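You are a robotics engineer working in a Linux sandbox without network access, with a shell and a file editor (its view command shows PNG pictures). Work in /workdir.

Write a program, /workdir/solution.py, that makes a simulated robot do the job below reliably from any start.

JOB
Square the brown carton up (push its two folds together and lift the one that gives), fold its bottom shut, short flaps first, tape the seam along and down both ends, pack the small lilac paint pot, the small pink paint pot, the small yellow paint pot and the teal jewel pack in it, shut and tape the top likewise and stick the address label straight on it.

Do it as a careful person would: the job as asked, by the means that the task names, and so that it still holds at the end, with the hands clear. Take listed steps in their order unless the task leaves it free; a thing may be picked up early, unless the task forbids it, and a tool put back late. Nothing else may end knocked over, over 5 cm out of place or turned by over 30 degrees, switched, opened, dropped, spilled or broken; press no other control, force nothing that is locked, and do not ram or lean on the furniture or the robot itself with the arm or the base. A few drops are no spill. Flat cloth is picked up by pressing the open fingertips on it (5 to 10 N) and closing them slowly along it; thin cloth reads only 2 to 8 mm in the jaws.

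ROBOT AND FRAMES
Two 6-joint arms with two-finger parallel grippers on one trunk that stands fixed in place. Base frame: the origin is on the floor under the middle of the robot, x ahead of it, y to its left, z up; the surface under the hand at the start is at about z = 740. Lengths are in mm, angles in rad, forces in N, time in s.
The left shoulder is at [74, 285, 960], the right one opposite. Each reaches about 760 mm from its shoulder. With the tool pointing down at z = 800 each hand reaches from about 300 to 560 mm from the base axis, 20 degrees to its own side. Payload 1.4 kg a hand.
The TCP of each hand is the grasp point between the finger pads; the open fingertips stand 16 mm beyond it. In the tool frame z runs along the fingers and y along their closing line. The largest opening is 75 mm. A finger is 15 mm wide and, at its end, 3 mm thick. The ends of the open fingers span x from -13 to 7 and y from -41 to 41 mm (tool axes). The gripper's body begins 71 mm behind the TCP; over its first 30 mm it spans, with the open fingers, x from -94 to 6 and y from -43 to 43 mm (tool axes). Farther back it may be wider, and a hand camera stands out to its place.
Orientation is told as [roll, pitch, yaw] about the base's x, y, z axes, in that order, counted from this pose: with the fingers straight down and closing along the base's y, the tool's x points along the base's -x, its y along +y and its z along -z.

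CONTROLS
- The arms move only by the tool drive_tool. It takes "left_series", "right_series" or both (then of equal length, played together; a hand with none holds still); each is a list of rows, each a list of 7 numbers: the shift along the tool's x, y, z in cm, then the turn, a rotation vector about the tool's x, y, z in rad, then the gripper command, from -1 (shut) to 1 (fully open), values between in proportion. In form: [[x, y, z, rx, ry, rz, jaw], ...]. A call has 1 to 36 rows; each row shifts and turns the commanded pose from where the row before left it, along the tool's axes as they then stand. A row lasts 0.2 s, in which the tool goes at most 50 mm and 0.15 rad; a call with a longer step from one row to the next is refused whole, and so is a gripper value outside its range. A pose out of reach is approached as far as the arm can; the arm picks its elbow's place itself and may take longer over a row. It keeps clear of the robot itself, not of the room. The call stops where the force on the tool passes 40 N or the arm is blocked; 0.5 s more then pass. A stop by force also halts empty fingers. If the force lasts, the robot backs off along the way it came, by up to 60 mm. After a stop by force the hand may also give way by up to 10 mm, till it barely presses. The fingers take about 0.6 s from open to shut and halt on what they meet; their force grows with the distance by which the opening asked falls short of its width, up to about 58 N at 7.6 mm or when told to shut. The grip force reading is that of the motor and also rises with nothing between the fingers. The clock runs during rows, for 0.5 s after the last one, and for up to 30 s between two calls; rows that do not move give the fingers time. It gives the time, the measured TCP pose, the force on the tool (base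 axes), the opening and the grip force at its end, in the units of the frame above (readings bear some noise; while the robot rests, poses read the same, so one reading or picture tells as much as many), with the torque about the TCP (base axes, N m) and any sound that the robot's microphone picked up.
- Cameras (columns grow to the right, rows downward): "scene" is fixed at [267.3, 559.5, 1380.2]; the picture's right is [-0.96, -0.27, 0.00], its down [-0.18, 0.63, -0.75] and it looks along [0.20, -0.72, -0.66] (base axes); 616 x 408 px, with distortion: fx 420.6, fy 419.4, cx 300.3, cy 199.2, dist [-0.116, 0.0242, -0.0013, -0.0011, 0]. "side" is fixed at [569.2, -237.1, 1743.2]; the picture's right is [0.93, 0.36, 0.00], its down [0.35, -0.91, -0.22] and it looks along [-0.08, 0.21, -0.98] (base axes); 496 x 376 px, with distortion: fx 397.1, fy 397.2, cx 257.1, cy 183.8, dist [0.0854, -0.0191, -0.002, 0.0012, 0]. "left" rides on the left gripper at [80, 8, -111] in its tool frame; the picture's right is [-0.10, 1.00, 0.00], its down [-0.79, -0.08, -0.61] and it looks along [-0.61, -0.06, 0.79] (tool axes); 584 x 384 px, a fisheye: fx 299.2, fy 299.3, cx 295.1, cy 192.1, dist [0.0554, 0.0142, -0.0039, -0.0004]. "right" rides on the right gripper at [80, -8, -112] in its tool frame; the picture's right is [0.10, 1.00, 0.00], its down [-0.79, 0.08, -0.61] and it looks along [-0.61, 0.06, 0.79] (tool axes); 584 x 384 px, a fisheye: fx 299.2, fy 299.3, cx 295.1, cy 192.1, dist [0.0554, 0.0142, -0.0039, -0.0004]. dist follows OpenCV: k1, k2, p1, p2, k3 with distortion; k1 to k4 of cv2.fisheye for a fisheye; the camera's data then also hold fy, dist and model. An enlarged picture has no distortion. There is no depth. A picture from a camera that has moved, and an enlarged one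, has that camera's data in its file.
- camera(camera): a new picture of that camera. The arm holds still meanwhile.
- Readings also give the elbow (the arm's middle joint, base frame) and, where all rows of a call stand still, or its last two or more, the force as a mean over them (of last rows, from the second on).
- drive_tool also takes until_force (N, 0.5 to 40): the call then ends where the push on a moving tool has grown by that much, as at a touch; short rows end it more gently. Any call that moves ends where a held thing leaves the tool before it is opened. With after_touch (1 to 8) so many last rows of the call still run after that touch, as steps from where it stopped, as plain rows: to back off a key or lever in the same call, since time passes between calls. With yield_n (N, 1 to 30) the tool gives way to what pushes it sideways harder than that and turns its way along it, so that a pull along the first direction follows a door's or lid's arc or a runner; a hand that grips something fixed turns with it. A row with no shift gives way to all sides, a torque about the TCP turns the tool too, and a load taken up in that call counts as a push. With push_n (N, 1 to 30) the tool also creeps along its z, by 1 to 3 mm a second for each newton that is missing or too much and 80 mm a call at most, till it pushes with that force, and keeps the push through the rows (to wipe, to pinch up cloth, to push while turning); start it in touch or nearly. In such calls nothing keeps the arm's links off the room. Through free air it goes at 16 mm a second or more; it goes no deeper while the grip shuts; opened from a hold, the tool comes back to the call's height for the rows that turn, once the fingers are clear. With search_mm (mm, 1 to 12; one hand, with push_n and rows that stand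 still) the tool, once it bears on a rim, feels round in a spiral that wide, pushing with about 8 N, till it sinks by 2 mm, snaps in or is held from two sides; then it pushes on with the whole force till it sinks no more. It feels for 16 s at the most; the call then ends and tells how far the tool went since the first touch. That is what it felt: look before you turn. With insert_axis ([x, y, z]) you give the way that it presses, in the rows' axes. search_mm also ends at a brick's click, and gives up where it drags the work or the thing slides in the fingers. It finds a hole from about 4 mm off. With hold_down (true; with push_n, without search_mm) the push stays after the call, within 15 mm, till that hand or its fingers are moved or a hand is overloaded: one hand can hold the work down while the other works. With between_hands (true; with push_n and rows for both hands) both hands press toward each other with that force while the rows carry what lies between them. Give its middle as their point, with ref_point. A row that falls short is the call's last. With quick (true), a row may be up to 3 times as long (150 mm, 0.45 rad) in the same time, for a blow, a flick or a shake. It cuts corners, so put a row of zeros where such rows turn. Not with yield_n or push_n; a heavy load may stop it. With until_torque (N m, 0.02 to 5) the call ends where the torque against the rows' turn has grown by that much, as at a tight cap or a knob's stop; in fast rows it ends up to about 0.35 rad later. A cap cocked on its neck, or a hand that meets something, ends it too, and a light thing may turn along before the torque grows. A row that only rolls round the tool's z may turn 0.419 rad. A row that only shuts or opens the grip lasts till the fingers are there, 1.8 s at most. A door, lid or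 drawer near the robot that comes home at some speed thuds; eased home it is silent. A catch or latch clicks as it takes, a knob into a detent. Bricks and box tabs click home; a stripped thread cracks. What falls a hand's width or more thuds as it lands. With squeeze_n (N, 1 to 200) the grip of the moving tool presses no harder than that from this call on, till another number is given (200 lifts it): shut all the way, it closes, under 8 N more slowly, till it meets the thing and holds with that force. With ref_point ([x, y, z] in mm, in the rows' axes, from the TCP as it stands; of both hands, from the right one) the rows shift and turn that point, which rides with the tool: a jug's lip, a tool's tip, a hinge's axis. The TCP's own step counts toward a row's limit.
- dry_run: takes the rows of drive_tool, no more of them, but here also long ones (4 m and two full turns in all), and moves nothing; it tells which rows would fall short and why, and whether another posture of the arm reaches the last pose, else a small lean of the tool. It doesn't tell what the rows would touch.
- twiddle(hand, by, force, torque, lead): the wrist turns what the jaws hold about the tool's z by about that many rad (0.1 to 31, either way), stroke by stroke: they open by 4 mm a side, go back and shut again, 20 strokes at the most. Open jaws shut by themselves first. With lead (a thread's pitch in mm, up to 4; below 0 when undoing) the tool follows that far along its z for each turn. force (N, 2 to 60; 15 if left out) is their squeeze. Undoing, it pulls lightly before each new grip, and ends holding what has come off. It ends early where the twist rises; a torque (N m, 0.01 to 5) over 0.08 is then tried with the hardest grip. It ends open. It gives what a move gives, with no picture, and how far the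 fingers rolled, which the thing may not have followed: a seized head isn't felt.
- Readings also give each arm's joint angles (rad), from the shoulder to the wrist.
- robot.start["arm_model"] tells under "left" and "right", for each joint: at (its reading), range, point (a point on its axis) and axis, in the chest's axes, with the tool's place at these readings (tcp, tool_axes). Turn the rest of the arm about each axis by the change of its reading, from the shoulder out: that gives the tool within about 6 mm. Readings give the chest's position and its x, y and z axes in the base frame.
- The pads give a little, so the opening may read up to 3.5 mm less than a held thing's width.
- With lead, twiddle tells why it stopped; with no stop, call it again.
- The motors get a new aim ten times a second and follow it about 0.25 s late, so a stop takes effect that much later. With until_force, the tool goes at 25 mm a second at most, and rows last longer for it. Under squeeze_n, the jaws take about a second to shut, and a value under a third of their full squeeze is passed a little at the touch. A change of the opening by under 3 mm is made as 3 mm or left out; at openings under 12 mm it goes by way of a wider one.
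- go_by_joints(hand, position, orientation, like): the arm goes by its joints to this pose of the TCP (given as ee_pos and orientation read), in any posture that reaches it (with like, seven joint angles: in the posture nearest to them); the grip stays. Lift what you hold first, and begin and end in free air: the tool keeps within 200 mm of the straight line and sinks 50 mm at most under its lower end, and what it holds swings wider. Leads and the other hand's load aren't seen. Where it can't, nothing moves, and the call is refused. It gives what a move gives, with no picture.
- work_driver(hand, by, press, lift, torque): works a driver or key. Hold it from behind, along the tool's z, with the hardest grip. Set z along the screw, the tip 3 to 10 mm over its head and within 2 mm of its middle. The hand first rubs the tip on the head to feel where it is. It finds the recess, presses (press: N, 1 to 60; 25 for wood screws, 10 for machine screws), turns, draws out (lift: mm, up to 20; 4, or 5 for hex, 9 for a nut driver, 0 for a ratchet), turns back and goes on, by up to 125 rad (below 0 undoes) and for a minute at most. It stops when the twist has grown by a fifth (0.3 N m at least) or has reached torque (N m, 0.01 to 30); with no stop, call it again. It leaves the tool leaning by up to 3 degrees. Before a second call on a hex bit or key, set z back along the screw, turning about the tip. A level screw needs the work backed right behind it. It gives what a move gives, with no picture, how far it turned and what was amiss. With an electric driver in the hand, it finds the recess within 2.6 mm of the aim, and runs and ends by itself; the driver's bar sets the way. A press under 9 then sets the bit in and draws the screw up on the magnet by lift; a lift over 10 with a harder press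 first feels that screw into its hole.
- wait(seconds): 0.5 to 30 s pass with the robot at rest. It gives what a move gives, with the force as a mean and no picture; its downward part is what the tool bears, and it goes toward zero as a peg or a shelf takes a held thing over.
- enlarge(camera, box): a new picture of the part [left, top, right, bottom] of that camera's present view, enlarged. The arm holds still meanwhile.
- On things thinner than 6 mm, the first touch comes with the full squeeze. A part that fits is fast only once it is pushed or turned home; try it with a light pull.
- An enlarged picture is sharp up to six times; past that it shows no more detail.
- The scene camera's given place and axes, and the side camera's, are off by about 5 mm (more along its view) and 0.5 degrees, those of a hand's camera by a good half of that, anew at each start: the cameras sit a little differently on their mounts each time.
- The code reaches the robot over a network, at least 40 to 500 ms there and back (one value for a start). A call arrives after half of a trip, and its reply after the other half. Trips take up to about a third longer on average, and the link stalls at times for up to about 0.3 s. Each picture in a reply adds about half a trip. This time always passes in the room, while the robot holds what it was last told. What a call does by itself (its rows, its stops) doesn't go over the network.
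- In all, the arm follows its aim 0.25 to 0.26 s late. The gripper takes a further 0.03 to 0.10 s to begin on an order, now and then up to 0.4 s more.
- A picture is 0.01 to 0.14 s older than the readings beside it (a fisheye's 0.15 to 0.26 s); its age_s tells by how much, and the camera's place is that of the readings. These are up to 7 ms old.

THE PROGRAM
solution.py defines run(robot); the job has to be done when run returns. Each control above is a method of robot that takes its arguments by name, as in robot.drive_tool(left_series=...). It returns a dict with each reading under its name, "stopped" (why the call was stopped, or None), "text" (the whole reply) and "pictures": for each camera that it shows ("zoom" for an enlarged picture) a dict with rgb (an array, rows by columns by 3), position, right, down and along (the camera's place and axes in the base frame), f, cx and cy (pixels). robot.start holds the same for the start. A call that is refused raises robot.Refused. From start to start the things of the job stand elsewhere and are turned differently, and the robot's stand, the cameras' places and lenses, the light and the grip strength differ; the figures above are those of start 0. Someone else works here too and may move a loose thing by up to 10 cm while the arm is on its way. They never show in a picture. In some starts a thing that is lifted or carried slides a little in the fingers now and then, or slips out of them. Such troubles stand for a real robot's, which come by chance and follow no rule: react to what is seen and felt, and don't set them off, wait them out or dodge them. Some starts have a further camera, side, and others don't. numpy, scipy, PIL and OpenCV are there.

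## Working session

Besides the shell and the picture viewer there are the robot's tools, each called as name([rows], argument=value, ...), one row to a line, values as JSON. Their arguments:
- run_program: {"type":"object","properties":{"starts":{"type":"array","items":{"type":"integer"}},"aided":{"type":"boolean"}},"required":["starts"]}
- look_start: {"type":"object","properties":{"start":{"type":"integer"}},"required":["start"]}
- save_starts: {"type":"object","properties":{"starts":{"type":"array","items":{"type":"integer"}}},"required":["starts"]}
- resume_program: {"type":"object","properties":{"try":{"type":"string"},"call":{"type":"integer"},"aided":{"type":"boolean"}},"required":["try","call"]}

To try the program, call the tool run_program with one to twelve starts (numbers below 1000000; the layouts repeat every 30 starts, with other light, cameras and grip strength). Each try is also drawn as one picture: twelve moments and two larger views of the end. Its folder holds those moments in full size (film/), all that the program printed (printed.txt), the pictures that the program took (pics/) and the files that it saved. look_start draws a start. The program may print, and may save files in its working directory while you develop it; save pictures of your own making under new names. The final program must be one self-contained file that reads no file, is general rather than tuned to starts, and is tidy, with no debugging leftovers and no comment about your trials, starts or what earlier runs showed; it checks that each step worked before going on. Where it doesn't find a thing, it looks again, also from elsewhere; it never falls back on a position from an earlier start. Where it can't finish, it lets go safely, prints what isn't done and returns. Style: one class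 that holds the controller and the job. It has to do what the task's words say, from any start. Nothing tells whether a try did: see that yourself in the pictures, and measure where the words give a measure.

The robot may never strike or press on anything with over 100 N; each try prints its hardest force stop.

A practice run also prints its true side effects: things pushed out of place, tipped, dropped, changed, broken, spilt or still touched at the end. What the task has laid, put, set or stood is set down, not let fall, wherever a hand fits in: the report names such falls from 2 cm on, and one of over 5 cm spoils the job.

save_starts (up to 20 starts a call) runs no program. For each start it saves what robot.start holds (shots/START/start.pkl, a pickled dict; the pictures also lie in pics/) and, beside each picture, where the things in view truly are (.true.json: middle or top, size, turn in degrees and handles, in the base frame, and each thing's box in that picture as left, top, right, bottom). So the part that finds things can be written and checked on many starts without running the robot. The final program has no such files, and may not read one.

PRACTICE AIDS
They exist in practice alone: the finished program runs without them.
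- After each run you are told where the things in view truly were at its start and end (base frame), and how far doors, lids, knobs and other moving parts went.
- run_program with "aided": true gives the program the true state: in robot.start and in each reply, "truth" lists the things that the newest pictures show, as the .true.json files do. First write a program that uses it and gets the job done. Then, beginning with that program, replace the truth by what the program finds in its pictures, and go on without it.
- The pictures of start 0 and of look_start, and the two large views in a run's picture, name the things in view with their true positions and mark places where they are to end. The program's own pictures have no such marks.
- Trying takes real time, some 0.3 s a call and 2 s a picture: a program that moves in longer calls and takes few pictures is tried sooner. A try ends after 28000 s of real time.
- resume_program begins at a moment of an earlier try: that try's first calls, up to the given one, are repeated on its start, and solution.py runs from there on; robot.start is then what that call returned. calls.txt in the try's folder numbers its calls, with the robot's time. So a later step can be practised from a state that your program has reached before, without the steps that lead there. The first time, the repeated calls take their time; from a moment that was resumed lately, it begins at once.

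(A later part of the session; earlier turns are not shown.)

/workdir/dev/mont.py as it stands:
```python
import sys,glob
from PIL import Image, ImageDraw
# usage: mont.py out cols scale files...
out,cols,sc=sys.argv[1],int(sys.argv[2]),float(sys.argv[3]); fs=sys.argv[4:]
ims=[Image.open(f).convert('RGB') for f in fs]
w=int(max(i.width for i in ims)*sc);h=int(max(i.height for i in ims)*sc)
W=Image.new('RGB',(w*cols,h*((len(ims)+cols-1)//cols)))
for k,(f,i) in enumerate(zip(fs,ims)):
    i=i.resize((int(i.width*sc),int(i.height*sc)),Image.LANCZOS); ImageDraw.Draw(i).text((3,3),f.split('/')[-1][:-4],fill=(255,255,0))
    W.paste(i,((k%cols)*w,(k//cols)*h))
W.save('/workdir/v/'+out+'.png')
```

run_program(starts=[24,0,33], aided=true)

```text
start 24: the program ran to its end; ended at 138 s after 127 calls; force stops 0; side effects: none; picture: runs/038_start24/film.png
truly, at the start (base frame, mm): brown carton middle [411.0, 33.0, 742.0], turned -72.0 degrees; small lilac paint pot middle [312.0, -321.0, 759.0], turned 157.0 degrees; brown carton inside top [368.0, 19.0, 818.0], turned -72.0 degrees; small pink paint pot middle [469.0, -315.0, 759.0], turned -79.0 degrees; small yellow paint pot middle [297.0, -185.0, 759.0], turned -104.0 degrees; teal jewel pack middle [377.0, -411.0, 753.0], turned 26.0 degrees; address label middle [601.0, -312.0, 815.0], turned -96.0 degrees; brown carton left bottom flap middle [319.0, 39.0, 748.0], turned to 0.0 degrees (shut 90.0, open 0.0); brown carton front bottom flap middle [326.0, 5.0, 742.0], turned to 0.0 degrees (shut 90.0, open 0.0); brown carton left wall middle [400.0, 66.0, 748.0], turned to 2.0 degrees (shut 90.0, open 0.0); brown carton back bottom flap middle [374.0, -138.0, 751.0], turned to 0.0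 degrees (shut 90.0, open 0.0); brown carton right bottom flap middle [388.0, -170.0, 744.0], turned to -0.0 degrees (shut 90.0, open 0.0); brown carton back wall middle [458.0, -110.0, 751.0], turned to 178.0 degrees (shut 90.0, open 0.0); brown carton left top flap middle [480.0, 93.0, 748.0], turned to 0.0 degrees (shut 90.0, open 0.0); brown carton front top flap middle [495.0, 61.0, 742.0], turned to 0.0 degrees (shut 90.0, open 0.0); label feeder middle [627.0, -314.0, 777.0], turned -96.0 degrees
truly, at the end (base frame, mm): brown carton middle [411.0, 33.0, 742.0], turned -72.0 degrees; small lilac paint pot middle [312.0, -321.0, 759.0], turned 157.0 degrees; brown carton inside top [368.0, 19.0, 818.0], turned -72.0 degrees; small pink paint pot middle [469.0, -315.0, 759.0], turned -79.0 degrees; small yellow paint pot middle [297.0, -185.0, 759.0], turned -104.0 degrees; teal jewel pack middle [377.0, -411.0, 753.0], turned 26.0 degrees; address label middle [601.0, -312.0, 815.0], turned -96.0 degrees; brown carton right bottom flap middle [388.0, -170.0, 744.0], turned to -0.0 degrees (shut 90.0, open 0.0); brown carton back bottom flap middle [374.0, -138.0, 751.0], turned to 0.0 degrees (shut 90.0, open 0.0); red tape gun middle [492.0, 321.0, 769.0], turned 6.0 degrees
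truly, parts that move: brown carton left bottom flap turns from 90 (shut) to 0 (open) degrees: 0 at the start, 0 to 0 on the way, 0 at the end; brown carton front bottom flap turns from 90 (shut) to 0 (open) degrees: 0 at the start, 0 to 0 on the way, 0 at the end; brown carton left wall turns from 90 (shut) to 0 (open) degrees: 2 at the start, 2 to 2 on the way, 2 at the end; brown carton back bottom flap turns from 90 (shut) to 0 (open) degrees: 0 at the start, 0 to 0 on the way, 0 at the end; brown carton right bottom flap turns from 90 (shut) to 0 (open) degrees: -0 at the start, -0 to -0 on the way, -0 at the end; brown carton back wall turns from 90 (shut) to 0 (open) degrees: 178 at the start, 178 to 178 on the way, 178 at the end; brown carton left top flap turns from 90 (shut) to 0 (open) degrees: 0 at the start, 0 to 0 on the way, 0 at the end; brown carton front top flap turns from 90 (shut) to 0 (open) degrees: 0 at the start, 0 to 0 on the way, 0 at the end

start 0: the program ran to its end; ended at 135 s after 127 calls; force stops 0; side effects: none; picture: runs/038_start0/film.png
truly, at the start (base frame, mm): brown carton middle [452.0, 99.0, 742.0], turned -92.0 degrees; small lilac paint pot middle [462.0, -262.0, 759.0], turned 104.0 degrees; brown carton inside top [407.0, 101.0, 818.0], turned -92.0 degrees; small pink paint pot middle [363.0, -410.0, 759.0], turned 37.0 degrees; small yellow paint pot middle [531.0, -185.0, 759.0], turned -12.0 degrees; teal jewel pack middle [364.0, -325.0, 753.0], turned -93.0 degrees; address label middle [574.0, -289.0, 815.0], turned -91.0 degrees; brown carton back bottom flap middle [358.0, -47.0, 751.0], turned to 0.0 degrees (shut 90.0, open 0.0); brown carton front bottom flap middle [363.0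, 102.0, 742.0], turned to 0.0 degrees (shut 90.0, open 0.0); brown carton right bottom flap middle [361.0, -83.0, 744.0], turned to -0.0 degrees (shut 90.0, open 0.0); brown carton left bottom flap middle [368.0, 137.0, 748.0], turned to 0.0 degrees (shut 90.0, open 0.0); brown carton back wall middle [447.0, -50.0, 751.0], turned to 178.0 degrees (shut 90.0, open 0.0); brown carton left wall middle [453.0, 135.0, 748.0], turned to 2.0 degrees (shut 90.0, open 0.0); brown carton back top flap middle [536.0, -53.0, 751.0], turned to 0.0 degrees (shut 90.0, open 0.0); brown carton front top flap middle [541.0, 96.0, 742.0], turned to 0.0 degrees (shut 90.0, open 0.0); brown carton left top flap middle [538.0, 132.0, 748.0], turned to 0.0 degrees (shut 90.0, open 0.0)
truly, at the end (base frame, mm): brown carton middle [452.0, 99.0, 742.0], turned -92.0 degrees; small lilac paint pot middle [462.0, -262.0, 759.0], turned 104.0 degrees; brown carton inside top [407.0, 101.0, 818.0], turned -92.0 degrees; small pink paint pot middle [363.0, -410.0, 759.0], turned 37.0 degrees; small yellow paint pot middle [531.0, -185.0, 759.0], turned -12.0 degrees; teal jewel pack middle [364.0, -325.0, 753.0], turned -93.0 degrees; address label middle [574.0, -289.0, 815.0], turned -91.0 degrees; red tape gun middle [473.0, 321.0, 769.0], turned 7.0 degrees; brown carton left bottom flap middle [368.0, 137.0, 748.0], turned to 0.0 degrees (shut 90.0, open 0.0); brown carton right bottom flap middle [361.0, -83.0, 744.0], turned to -0.0 degrees (shut 90.0, open 0.0); brown carton front bottom flap middle [363.0, 102.0, 742.0], turned to 0.0 degrees (shut 90.0, open 0.0)
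truly, parts that move: brown carton back bottom flap turns from 90 (shut) to 0 (open) degrees: 0 at the start, 0 to 0 on the way, 0 at the end; brown carton front bottom flap turns from 90 (shut) to 0 (open) degrees: 0 at the start, 0 to 0 on the way, 0 at the end; brown carton right bottom flap turns from 90 (shut) to 0 (open) degrees: -0 at the start, -0 to -0 on the way, -0 at the end; brown carton left bottom flap turns from 90 (shut) to 0 (open) degrees: 0 at the start, 0 to 0 on the way, 0 at the end; brown carton back wall turns from 90 (shut) to 0 (open) degrees: 178 at the start, 178 to 178 on the way, 178 at the end; brown carton left wall turns from 90 (shut) to 0 (open) degrees: 2 at the start, 2 to 2 on the way, 2 at the end; brown carton back top flap turns from 90 (shut) to 0 (open) degrees: 0 at the start, 0 to 0 on the way, 0 at the end; brown carton front top flap turns from 90 (shut) to 0 (open) degrees: 0 at the start, 0 to 0 on the way, 0 at the end

start 33: the program ran to its end; ended at 137 s after 127 calls; force stops 0; side effects: none; picture: runs/038_start33/film.png
truly, at the start (base frame, mm): brown carton middle [462.0, 19.0, 742.0], turned -74.0 degrees; small lilac paint pot middle [311.0, -366.0, 759.0], turned -4.0 degrees; brown carton inside top [419.0, 6.0, 818.0], turned -74.0 degrees; small pink paint pot middle [309.0, -106.0, 759.0], turned 124.0 degrees; small yellow paint pot middle [409.0, -323.0, 759.0], turned -69.0 degrees; teal jewel pack middle [489.0, -413.0, 753.0], turned 106.0 degrees; address label middle [599.0, -373.0, 815.0], turned -57.0 degrees; brown carton left bottom flap middle [371.0, 29.0, 748.0], turned to 0.0 degrees (shut 90.0, open 0.0); brown carton front bottom flap middle [377.0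, -6.0, 742.0], turned to 0.0 degrees (shut 90.0, open 0.0); brown carton left wall middle [452.0, 52.0, 748.0], turned to 2.0 degrees (shut 90.0, open 0.0); brown carton right bottom flap middle [431.0, -183.0, 744.0], turned to -0.0 degrees (shut 90.0, open 0.0); brown carton back bottom flap middle [418.0, -150.0, 751.0], turned to 0.0 degrees (shut 90.0, open 0.0); brown carton left top flap middle [534.0, 76.0, 748.0], turned to 0.0 degrees (shut 90.0, open 0.0); brown carton back wall middle [503.0, -126.0, 751.0], turned to 178.0 degrees (shut 90.0, open 0.0); brown carton front top flap middle [547.0, 43.0, 742.0], turned to 0.0 degrees (shut 90.0, open 0.0); brown carton back top flap middle [589.0, -101.0, 751.0], turned to 0.0 degrees (shut 90.0, open 0.0)
truly, at the end (base frame, mm): brown carton middle [462.0, 19.0, 742.0], turned -74.0 degrees; small lilac paint pot middle [311.0, -366.0, 759.0], turned -4.0 degrees; brown carton inside top [419.0, 6.0, 818.0], turned -74.0 degrees; small pink paint pot middle [309.0, -106.0, 759.0], turned 124.0 degrees; small yellow paint pot middle [409.0, -323.0, 759.0], turned -69.0 degrees; teal jewel pack middle [489.0, -413.0, 753.0], turned 106.0 degrees; address label middle [599.0, -373.0, 815.0], turned -57.0 degrees; brown carton right bottom flap middle [431.0, -183.0, 744.0], turned to -0.0 degrees (shut 90.0, open 0.0); brown carton back bottom flap middle [418.0, -150.0, 751.0], turned to 0.0 degrees (shut 90.0, open 0.0); red tape gun middle [500.0, 276.0, 769.0], turned 13.0 degrees
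truly, parts that move: brown carton left bottom flap turns from 90 (shut) to 0 (open) degrees: 0 at the start, 0 to 0 on the way, 0 at the end; brown carton front bottom flap turns from 90 (shut) to 0 (open) degrees: 0 at the start, 0 to 0 on the way, 0 at the end; brown carton left wall turns from 90 (shut) to 0 (open) degrees: 2 at the start, 2 to 2 on the way, 2 at the end; brown carton right bottom flap turns from 90 (shut) to 0 (open) degrees: -0 at the start, -0 to -0 on the way, -0 at the end; brown carton back bottom flap turns from 90 (shut) to 0 (open) degrees: 0 at the start, 0 to 0 on the way, 0 at the end; brown carton left top flap turns from 90 (shut) to 0 (open) degrees: 0 at the start, 0 to 0 on the way, 0 at the end; brown carton back wall turns from 90 (shut) to 0 (open) degrees: 178 at the start, 178 to 178 on the way, 178 at the end; brown carton front top flap turns from 90 (shut) to 0 (open) degrees: 0 at the start, 0 to 0 on the way, 0 at the end
```

```bash
cd /workdir; python3 dev/mont.py a 5 0.5 $(ls runs/038_start24/pics/*left.png | awk 'NR%3==0') $(ls runs/038_start24/pics/*right.png | awk 'NR%3==0')
```

```text
(no output)
```

View /workdir/v/a.png

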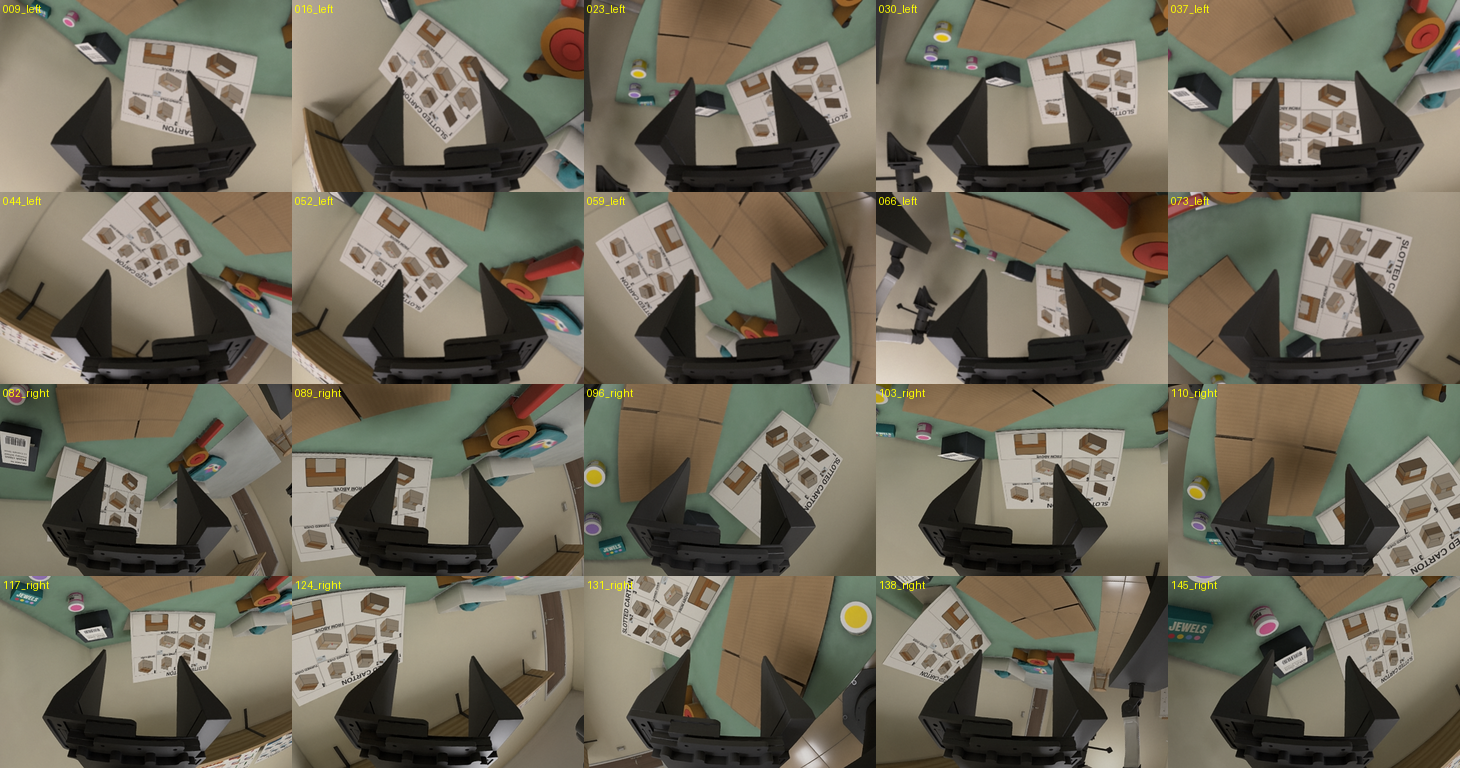

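```bash
cd /workdir; ls; ls runs | tail -20; cat dev/lib.py
```

```text
dev
pics
runs
shots
solution.py
start0
v
024_start24
025_start24
026_start24
027_start24
028_start24
029_start24
030_start24
031_start24
032_start24
033_start0
033_start1
033_start22
033_start24
034_start24
035_start24
036_start24
037_start24
038_start0
038_start24
038_start33
import numpy as np, cv2, math, json, os
from scipy.spatial.transform import Rotation as Rot
np.set_printoptions(precision=1,suppress=True,linewidth=160)
A=lambda *v: np.array(v if len(v)>1 else v[0],float)
D=math.radians
def unit(v): v=np.asarray(v,float); return v/np.linalg.norm(v)
def rv(v): return Rot.from_rotvec(np.asarray(v,float)).as_matrix()
def Rx(a): return rv([a,0,0])
def Ry(a): return rv([0,a,0])
def Rz(a): return rv([0,0,a])
def logR(R): return Rot.from_matrix(R).as_rotvec()
R0=np.diag([-1.,1,-1])
def rpy2R(o): return Rot.from_euler('xyz',o).as_matrix()@R0
def R2rpy(R): return Rot.from_matrix(R@R0).as_euler('xyz')
def frame(z,x=None,y=None):
    z=unit(z)
    if x is not None:
        x=unit(A(x)-z*np.dot(x,z)); y=np.cross(z,x)
    else:
        y=unit(A(y)-z*np.dot(y,z)); x=np.cross(y,z)
    return np.c_[x,y,z]
SG={'left':-1,'right':1}
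LO=A(-2.583,-1.536,0.035,-1.536,0.035,-2.059); HI=A(3.019,2.059,3.054,1.536,3.107,2.059)
T0=np.array([[0,0,1],[0,1,0],[-1,0,0.]])
def fk(h,q,links=False):
    s=SG[h]; B=A(60,-300*s,960)
    R=Rz(s*q[0]); p=B+R@A(20,0,0); L=[p]
    R=R@Ry(q[1]); p=p+R@A(0,0,264); L.append(p)
    R=R@Ry(q[2]-np.pi/2); p=p+R@A(245,0,60); L.append(p)
    R=R@Ry(q[3]); p=p+R@A(74,0,0); L.append(p); R5=R
    R=R@Rz(-s*(q[4]-np.pi/2))@Rx(s*q[5]); p=p+R@A(166.3,0,-44)
    return (p,R@T0,L,R5) if links else (p,R@T0)
def ik(h,p,R,alls=False):
    """returns q, margin (rad; <0 when out of range)"""
    s=SG[h]; B=A(60,-300*s,960)
    W=p+R@A(-44,0,-166.3)-B
    out=[]
    a=math.atan2(W[1],W[0]); r=math.hypot(W[0],W[1])-20
    M=Rz(-a)@R@T0.T   # = Ry(ph) Rz(ps) Rx(ro)
    ps=math.asin(np.clip(M[1,0],-1,1)); ph=math.atan2(-M[2,0],M[0,0]); ro=math.atan2(-M[1,2],M[1,1])
    if ph<-np.pi/2: ph+=2*np.pi
    x=r-74*math.cos(ph); z=W[2]+74*math.sin(ph)
    d=math.hypot(x,z); l1=264; l2=math.hypot(245,60)
    c=(l1*l1+d*d-l2*l2)/(2*l1*d)
    reach=(l1+l2-d)/100
    q2=math.atan2(x,z)-math.acos(np.clip(c,-1,1))
    ex,ez=l1*math.sin(q2),l1*math.cos(q2)
    fp=math.atan2(-(z-ez),x-ex)+math.atan2(60,245)
    q=A(s*a,q2,fp-q2+np.pi/2,ph-fp,np.pi/2-s*ps,s*ro)
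    return q,min(np.min(q-LO),np.min(HI-q),reach)
def q6(r,h): q=r[h+'_joint angles']; return A(q[:2]+q[3:])
def project(c,P):
    P=np.atleast_2d(np.asarray(P,float))-A(c['position'])
    x=P@A(c['right']);y=P@A(c['down']);z=P@A(c['along'])
    d=c.get('dist'); fy=c.get('fy',c['f'])
    if d is None: u,v=x/z,y/z
    elif c['model']=='fisheye':
        r=np.hypot(x,y)+1e-12; t=np.arctan2(r,z); t2=t*t
        td=t*(1+t2*(d[0]+t2*(d[1]+t2*(d[2]+t2*d[3])))); u,v=x/r*td,y/r*td
    else:
        a,b=x/z,y/z; r2=a*a+b*b; k=1+r2*(d[0]+r2*(d[1]+r2*d[4]))
        u=a*k+2*d[2]*a*b+d[3]*(r2+2*a*a); v=b*k+d[2]*(r2+2*b*b)+2*d[3]*a*b
    return np.c_[c['cx']+c['f']*u,c['cy']+fy*v]
def rays(c,uv):
    uv=np.atleast_2d(np.asarray(uv,float)); d=c.get('dist'); fy=c.get('fy',c['f'])
    u=(uv[:,0]-c['cx'])/c['f']; v=(uv[:,1]-c['cy'])/fy
    if d is None: V=np.c_[u,v,np.ones_like(u)]
    elif c['model']=='fisheye':
        td=np.hypot(u,v)+1e-12; t=td.copy()
        for _ in range(12): t2=t*t; t=td/(1+t2*(d[0]+t2*(d[1]+t2*(d[2]+t2*d[3]))))
        V=np.c_[u/td*np.sin(t),v/td*np.sin(t),np.cos(t)]
    else:
        a,b=u.copy(),v.copy()
        for _ in range(20):
            r2=a*a+b*b; k=1+r2*(d[0]+r2*(d[1]+r2*d[4]))
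            a,b=(u-2*d[2]*a*b-d[3]*(r2+2*a*a))/k,(v-d[2]*(r2+2*b*b)-2*d[3]*a*b)/k
        V=np.c_[a,b,np.ones_like(a)]
    V=V@np.array([c['right'],c['down'],c['along']],float)
    return V/np.linalg.norm(V,axis=1)[:,None]
def onplane(c,uv,z):
    V=rays(c,uv); o=A(c['position']); return o+V*((z-o[2])/V[:,2])[:,None]
def loadpic(f):
    c=json.load(open(f[:-4]+'.json')); c['rgb']=cv2.imread(f)[:,:,::-1].copy(); return c
def jac(h,q):
    p,R=fk(h,q); J=np.zeros((6,6))
    for j in range(6):
        d=np.zeros(6); d[j]=1e-5; p2,R2=fk(h,q+d); J[:3,j]=(p2-p)/1e-5/1000; J[3:,j]=logR(R2@R.T)/1e-5
    return J
```

```bash
cd /workdir; cat dev/ctl.py; cat dev/box.py; cat dev/gun.py; cat solution.py
```

```text
from lib import *
import time,re,pickle
H=('left','right')
FRIC=A(.007,.016,.018,.015,.012,.009)
KP=A(80,80,80,10,10,10)
LOG=open('log.txt','a')
def log(*a): print(*a,file=LOG,flush=True)
class Ctl:
    def __init__(s,robot):
        s.robot=robot; s.r=s.last=robot.start; s.n=0
        s.cmd={h:s.meas(h) for h in H}; s.goal=dict(s.cmd); s.jaw={h:s.r[h+'_width'] for h in H}
        s.bias={h:np.zeros(6) for h in H}; s.push={h:np.zeros(6) for h in H}
        s.verbose=True; s.hist={c:{k:v for k,v in p.items()} for c,p in s.r['pictures'].items() if c in('scene','side')}; s.m={}
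    def meas(s,h): return A(s.r[h+'_ee_pos']),rpy2R(s.r[h+'_orientation'])
    def F(s,h): return A(s.r.get(h+'_mean force',s.r[h+'_ft_force']))
    def save(s,name=''):
        pickle.dump((s.cmd,s.goal,s.bias,s.jaw,s.hist,s.m,s.push),open(f'st_{s.n}.pkl','wb')); log('== saved',name,'at call',s.n); print('saved',name,s.n)
    def load(s,run,n): s.cmd,s.goal,s.bias,s.jaw,s.hist,s.m,s.push=(*pickle.load(open(f'/workdir/runs/{run}/st_{n}.pkl','rb')),s.push)[:7]; s.n=n
    def adopt(s):
        for h in H: s.cmd[h]=s.goal[h]=s.meas(h)
    def call(s,name,**k):
        r=getattr(s.robot,name)(**k); s.n+=1
        if 'left_ee_pos' in r: s.r=r
        s.last=r
        if 'left_ee_pos' in r and (n:=[l for l in s.notes() if l.strip()]): log(f'#{s.n} note:',repr(r['stopped']),*n)
        return r
    def sync(s):
        for h in H:
            p,R=s.meas(h); s.call('go_by_joints',hand=h,position=p.tolist(),orientation=R2rpy(R).tolist()); s.cmd[h]=s.goal[h]=(p,R)
    def notes(s):
        return [l for l in s.r['text'].split('\n') if not re.match(r'(t:|left_|right_|chest|left joints|right joints|pictures|hardest|stops so)',l)]
    def seg(s,h,a,b,n,joint):
        if joint:
            qa,qb=ik(h,*a)[0],ik(h,*b)[0]
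            return [fk(h,qa+(qb-qa)*i/n) for i in range(1,n)]+[b]
        w=logR(a[1].T@b[1]); return [(a[0]+(b[0]-a[0])*i/n,a[1]@rv(w*i/n)) for i in range(1,n+1)]
    def move(s,left=None,right=None,step=25,turn=.1,joint=False,hold=0,**k):
        W={h:(w if isinstance(w,list) else [w]) for h,w in (('left',left),('right',right)) if w is not None}
        N=max(map(len,W.values())); P={h:[(*s.goal[h],s.jaw[h],s.push[h])] for h in W}
        for i in range(N):
            T={}
            for h,w in W.items():
                t=w[min(i,len(w)-1)]; c=P[h][-1]
                T[h]=(c[0] if t[0] is None else A(t[0]),c[1] if t[1] is None else t[1],t[2] if len(t)>2 and t[2] is not None else c[2],np.r_[t[3],0,0,0][:6] if len(t)>3 else c[3])
            n=max(1,*(int(np.ceil(np.linalg.norm((T[h][3]-P[h][-1][3])[:3])/3)) for h in W))
            while True:
                S={h:s.seg(h,P[h][-1][:2],T[h][:2],n,joint) for h in W}
                m=max(max(np.linalg.norm(b[0]-a[0])/step,np.linalg.norm(logR(a[1].T@b[1]))/turn) for h in W for a,b in zip([P[h][-1]]+S[h],S[h]))
                if m<=1.001: break
                n=max(n+1,int(n*m))
            for h in W: f=P[h][-1][3]; P[h]+=[(*x,T[h][2],f+(T[h][3]-f)*(j+1)/n) for j,x in enumerate(S[h])]
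        C={}
        for h in W:
            P[h]+=[P[h][-1]]*hold
            Q=[ik(h,p,R) for p,R,*_ in P[h]]
            m=min(q[1] for q in Q[1:])
            if m<0:
                i=int(np.argmin([q[1] for q in Q])); log('!! unreachable',h,P[h][i][0],np.round(Q[i][0],2).tolist(),round(m,2))
                if m<-.05: raise RuntimeError('unreachable')
            b=s.bias[h]; C[h]=[]
            for (qa,_),(qb,_),x in zip(Q,Q[1:],P[h][1:]):
                b=np.clip(b+4*(qb-qa),np.minimum(b,-FRIC),np.maximum(b,FRIC))
                C[h].append((*s.aim(h,qb,b,x[3]),x[2],x[:2],b,x[3]))
        st=s.play(C,**k)
        if s.verbose: s.report(W)
        return st
    def aim(s,h,q,b,f):
        if s.m.get('load'+h):
            w,c=s.m['load'+h]; up=A(0,0,w); f=f+np.r_[up,np.cross(fk(h,q)[1]@c/1000,up)]
        return fk(h,np.clip(q+b+(jac(h,q).T@f/KP if np.any(f) else 0),LO+.004,HI-.004))
    def play(s,C,**k):
        rows={h:[] for h in C}; S={h:[] for h in C}; cur={h:s.cmd[h] for h in C}
        for i in range(len(next(iter(C.values())))):
            n=int(max(max(np.linalg.norm(C[h][i][0]-cur[h][0])/49,np.linalg.norm(logR(cur[h][1].T@C[h][i][1]))/.147) for h in C))+1
            for h in C:
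                for v in s.seg(h,cur[h],C[h][i][:2],n,False):
                    u=cur[h]; rows[h].append([*map(float,u[1].T@(v[0]-u[0])/10),*map(float,logR(u[1].T@v[1])),float(np.clip(C[h][i][2]/37.5-1,-1,1))]); cur[h]=v; S[h].append((v,*C[h][i][2:]))
        L=len(next(iter(rows.values())))
        for a in range(0,L,36):
            b=min(L,a+36)
            r=s.call('drive_tool',**{h+'_series':rows[h][a:b] for h in C},**k)
            for h in C: s.cmd[h],s.jaw[h],s.goal[h],s.bias[h],s.push[h]=S[h][b-1]
            if r['stopped'] or 'commanded pose is now' in r['text']:
                for h in C: s.cmd[h]=s.goal[h]=s.meas(h); s.bias[h]=np.zeros(6); s.push[h]=np.zeros(6)
                return r['stopped'] or 'ended'
    def settle(s,*hands,tol=1.5,n=2):
        for _ in range(n):
            C={}
            for h in hands:
                p,R=s.meas(h)
                if np.linalg.norm(p-s.goal[h][0])<tol and np.linalg.norm(logR(R@s.goal[h][1].T))<.012: continue
                q=ik(h,*s.goal[h])[0]; e=q-ik(h,p,R)[0]; b=s.bias[h]
                b=np.clip(b+np.clip(3*e,np.minimum(-FRIC-b,e),np.maximum(FRIC-b,e)),-4*FRIC,4*FRIC)
                C[h]=[(*s.aim(h,q,b,s.push[h]),s.jaw[h],s.goal[h],b,s.push[h])]*2
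            if not C: break
            s.play(C)
            if s.verbose: s.report(C)
    def report(s,W):
        for h in W:
            p,R=s.meas(h); log(f'#{s.n}',h[0],'at',p,'err',p-s.goal[h][0],'rot',np.degrees(logR(R@s.goal[h][1].T)),'F',s.F(h),'w',s.r[h+'_width'],s.r[h+'_grasp_force'])
    def grip(s,h,w,**k): return s.move(**{h:(None,None,w)},hold=4,**k)
    def cam(s,c):
        r=s.call('camera',camera=c); return r['pictures'][c]
    def zoom(s,c,P,w=80):
        cam=s.hist[c] if c in s.hist else s.cam(c)
        u,v=project(cam,P)[0]; hh,ww=cam['rgb'].shape[:2]; u=np.clip(u,w,ww-w); v=np.clip(v,w*hh/ww,hh-w*hh/ww)
        r=s.call('enlarge',camera=c,box=[int(u-w),int(v-w*hh/ww),int(u+w),int(v+w*hh/ww)]); return r['pictures']['zoom']
    def truth(s): return {t['name']:t for t in s.last.get('truth',[])}
    def angles(s):
        T=s.truth(); o=''
        for n,t in sorted(T.items(),key=lambda x:x[0].split()[::-1]):
            if 'now' in t: o+=' '+''.join(w[0] for w in n.split()[2:]).rstrip('f')+'=%d'%t['now']
        for n in ('brown carton','red tape gun'):
            if n in T: o+=f" | {n[-3:]} {T[n]['centre']} yaw {T[n]['yaw']} tilt {T[n].get('tilt')}"
        log('   T:',o.replace('.0',''))
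from gun import *
import itertools
TIP=A(0,0,16)
def boxT(s):
    t=s.truth().get('brown carton inside')
    return (A(t['top']),t['yaw']) if t else None
def bl(s,*a):
    T=s.truth(); o=''
    for n,t in sorted(T.items(),key=lambda x:x[0].split()[::-1]):
        if 'now' in t and abs(t['now'])>1.5 and not(n.endswith('wall') and abs(t['now']-90)<3): o+=' '+''.join(w[0] for w in n.split()[2:]).rstrip('f')+'=%d'%t['now']
    t=T.get('brown carton inside'); c=T.get('brown carton')
    log(f'#{s.n}',*a,'T:',o,t and (t['top'],t['yaw']),c and c.get('tilt'))
def marg(h,poses): return min(ik(h,p[0],p[1])[1] for p in poses)
def scan(h,fn,*ranges,top=6):
    out=sorted(((round(marg(h,fn(*a)),2),a) for a in itertools.product(*ranges)),reverse=True)
    return out[:top]
def dirR(az,tilt,roll=0): return Rz(D(az))@Ry(-D(tilt))@R0@Rz(D(roll))
class Flap:
    """hinge point o, inward unit e, hand orientation R (or fn of angle), tool contact c"""
    def __init__(f,h,o,e,R,r=63,c=A(-3,0,16),off=2): f.h,f.o,f.e,f.R,f.r,f.c,f.off=h,o,e,R,r,c,off
    def tip(f,a,F=0,d=0,r=None):
        R=f.R(a) if callable(f.R) else f.R; a=D(a); u=f.e*np.sin(a)+Z*np.cos(a); n=f.e*np.cos(a)-Z*np.sin(a)
        return f.o+u*(r or f.r)-n*(f.off+d)-R@f.c,R,0,n*F
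    def where(f,s):
        p,R=s.meas(f.h); v=p+R@f.c-f.o; a=np.arctan2(v@f.e,v[2]); n=f.e*np.cos(a)-Z*np.sin(a)
        return A(np.degrees(a),np.hypot(v@f.e,v[2]),v@np.cross(Z,f.e),-s.F(f.h)@n)
def fold(s,fl,a,end,F=2,n=30,da=6,fmax=16,every=2):
    for i in range(n):
        s.move(**{f.h:f.tip(a+da,F) for f in fl},step=10)
        w=[f.where(s) for f in fl]
        if i%every==0: bl(s,F,*w)
        b=np.mean([x[0] for x in w]); F=round(float(np.clip(F+(a+da-b)*.25,0,fmax)),1); a=b
        if a>end or F>=fmax: break
    return a,F
CORN=A([(-4,-2.5,16),(-4,2.5,16),(7,-2.5,16),(7,2.5,16)])
def support(R,n):
    d=CORN@(R.T@n); w=np.exp((d-d.max())/1.); return R@(w@CORN/w.sum())
def touch(P,R,n,F=0,d=0): return P-n*d-support(R,n),R,0,n*F
class Flap:
    def __init__(f,h,o,e,R,r=60): f.h,f.o,f.e,f.R,f.r=h,o,e,R,r
    def un(f,a): a=D(a); return f.e*np.sin(a)+Z*np.cos(a),f.e*np.cos(a)-Z*np.sin(a)
    def tip(f,a,F=0,d=0,r=None):
        u,n=f.un(a); return touch(f.o+u*(r or f.r),f.R(a) if callable(f.R) else f.R,n,F,d+2)
    def where(f,s):
        p,R=s.meas(f.h); a=45
        for _ in range(3):
            n=f.un(a)[1]; v=p+support(R,n)+2*n-f.o; a=np.degrees(np.arctan2(v@f.e,v[2]))
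        return A(a,np.hypot(v@f.e,v[2]),v@np.cross(Z,f.e),-s.F(f.h)@n)
def lack(s,h):
    """force at the tip that would bring the hand from where it is to its goal"""
    q=ik(h,*s.meas(h))[0]; e=ik(h,*s.goal[h])[0]-q; J=jac(h,q); J=J[:3]+np.cross(J[3:].T,s.meas(h)[1]@TIP/1000).T
    w=1/(FRIC*KP)
    return np.linalg.lstsq(J.T*w[:,None],KP*e*w,rcond=None)[0]
def fold(s,fl,angs,F0,gain=.7,cap=18,every=1,rad=0):
    X={f.h:np.zeros(2) for f in fl}; S={f.h:0 for f in fl}
    for i,a in enumerate(angs):
        W={}
        for f in fl:
            u,n=f.un(a); W[f.h]=(*f.tip(a)[:3],n*min(cap,F0(a)+X[f.h][0])+u*(X[f.h][1]-rad*min(a/15,1))+np.cross(u,n)*S[f.h])
        s.move(**W,step=10); o=[]
        for f in fl:
            u,n=f.un(a); d=lack(s,f.h); X[f.h]=np.clip(X[f.h]+gain*A(d@n,d@u),-8,8); S[f.h]=np.clip(S[f.h]+gain*d@np.cross(u,n),-3,3); o+=[f.where(s),X[f.h]]
        if i%every==0: bl(s,a,*o)
def trial(opts):
    f='/workdir/dev/counter'; n=int(open(f).read()) if os.path.exists(f) else 0
    if 'mock' not in os.getcwd(): open(f,'w').write(str(n+1))
    log('trial',opts[n%len(opts)]); return opts[n%len(opts)]
from ctl import *
Z=A(0,0,1)
def gunR(t,th):
    x=-Z*np.cos(th)-t*np.sin(th); y=-t*np.cos(th)+Z*np.sin(th); return np.c_[x,y,np.cross(x,y)]
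def hd(a): return A(np.cos(a),np.sin(a),0)
def gun_truth(s):
    t=s.truth()['red tape gun']; G=Rz(D(t['yaw'])); return A(t['centre'])+G@A(141.5,-50,0),G
NORM=lambda g: Ry(-D(g))@R0
FLIP=lambda g: Ry(-D(g))@R0@Rz(np.pi)
def tcp(o,G,Rg,gx=-190,gz=-4): return o+G@A(gx,33,gz),G@Rg
def gl(s):
    t=s.truth().get('red tape gun'); log('   gun',t and {k:t[k] for k in t if k in('centre','yaw','tilt','handles')})
import sys; sys.path.insert(0,'/workdir/dev')
from box import *
def run(robot):
    s=Ctl(robot); s.sync(); s.verbose=False; rng=np.random.default_rng(1); out=[]
    park={'left':(A(200,400,1030),R0),'right':(A(200,-380,1030),R0)}
    s.move(**park,joint=True,step=45,turn=.14)
    fixed={c:s.cam(c) for c in s.hist}; T=s.truth()
    for h in H:
        sg=-SG[h]; P=[]
        while len(P)<30:
            p=A(rng.uniform(250,520),sg*rng.uniform(-120,300),rng.uniform(880,1050)); R=dirR(sg*rng.uniform(-100,40),rng.uniform(0,75),rng.uniform(-110,110))
            q,m=ik(h,p,R); v=R.T@(A(720,30,830)-p)-A(80,0,-111); al=A(-.61,0,.79); dn=A(-.79,0,-.61)
            if m>.1 and abs(np.arctan2(v[1],v@al))<.6 and -.45<np.arctan2(v@dn,v@al)<.15 and min((p+R@A(100,0,-123))[2],(p+R@A(-95,0,-60))[2])>850: P.append((q,p,R))
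        q=ik(h,*s.goal[h])[0]
        while P:
            q,p,R=P.pop(int(np.argmin([np.abs(x[0]-q).max() for x in P])))
            s.move(**{h:(p,R,75)},joint=True,step=45,turn=.14,hold=1); c=s.cam(h)
            out.append(dict(h=h,cam=c,pose=s.meas(h),q=q6(s.r,h),bias=s.bias[h])); T.update(s.truth())
        s.move(**{h:park[h]},joint=True,step=45,turn=.14)
    pickle.dump((out,fixed,T,robot.start['arm_model']),open('cal.pkl','wb'))
```

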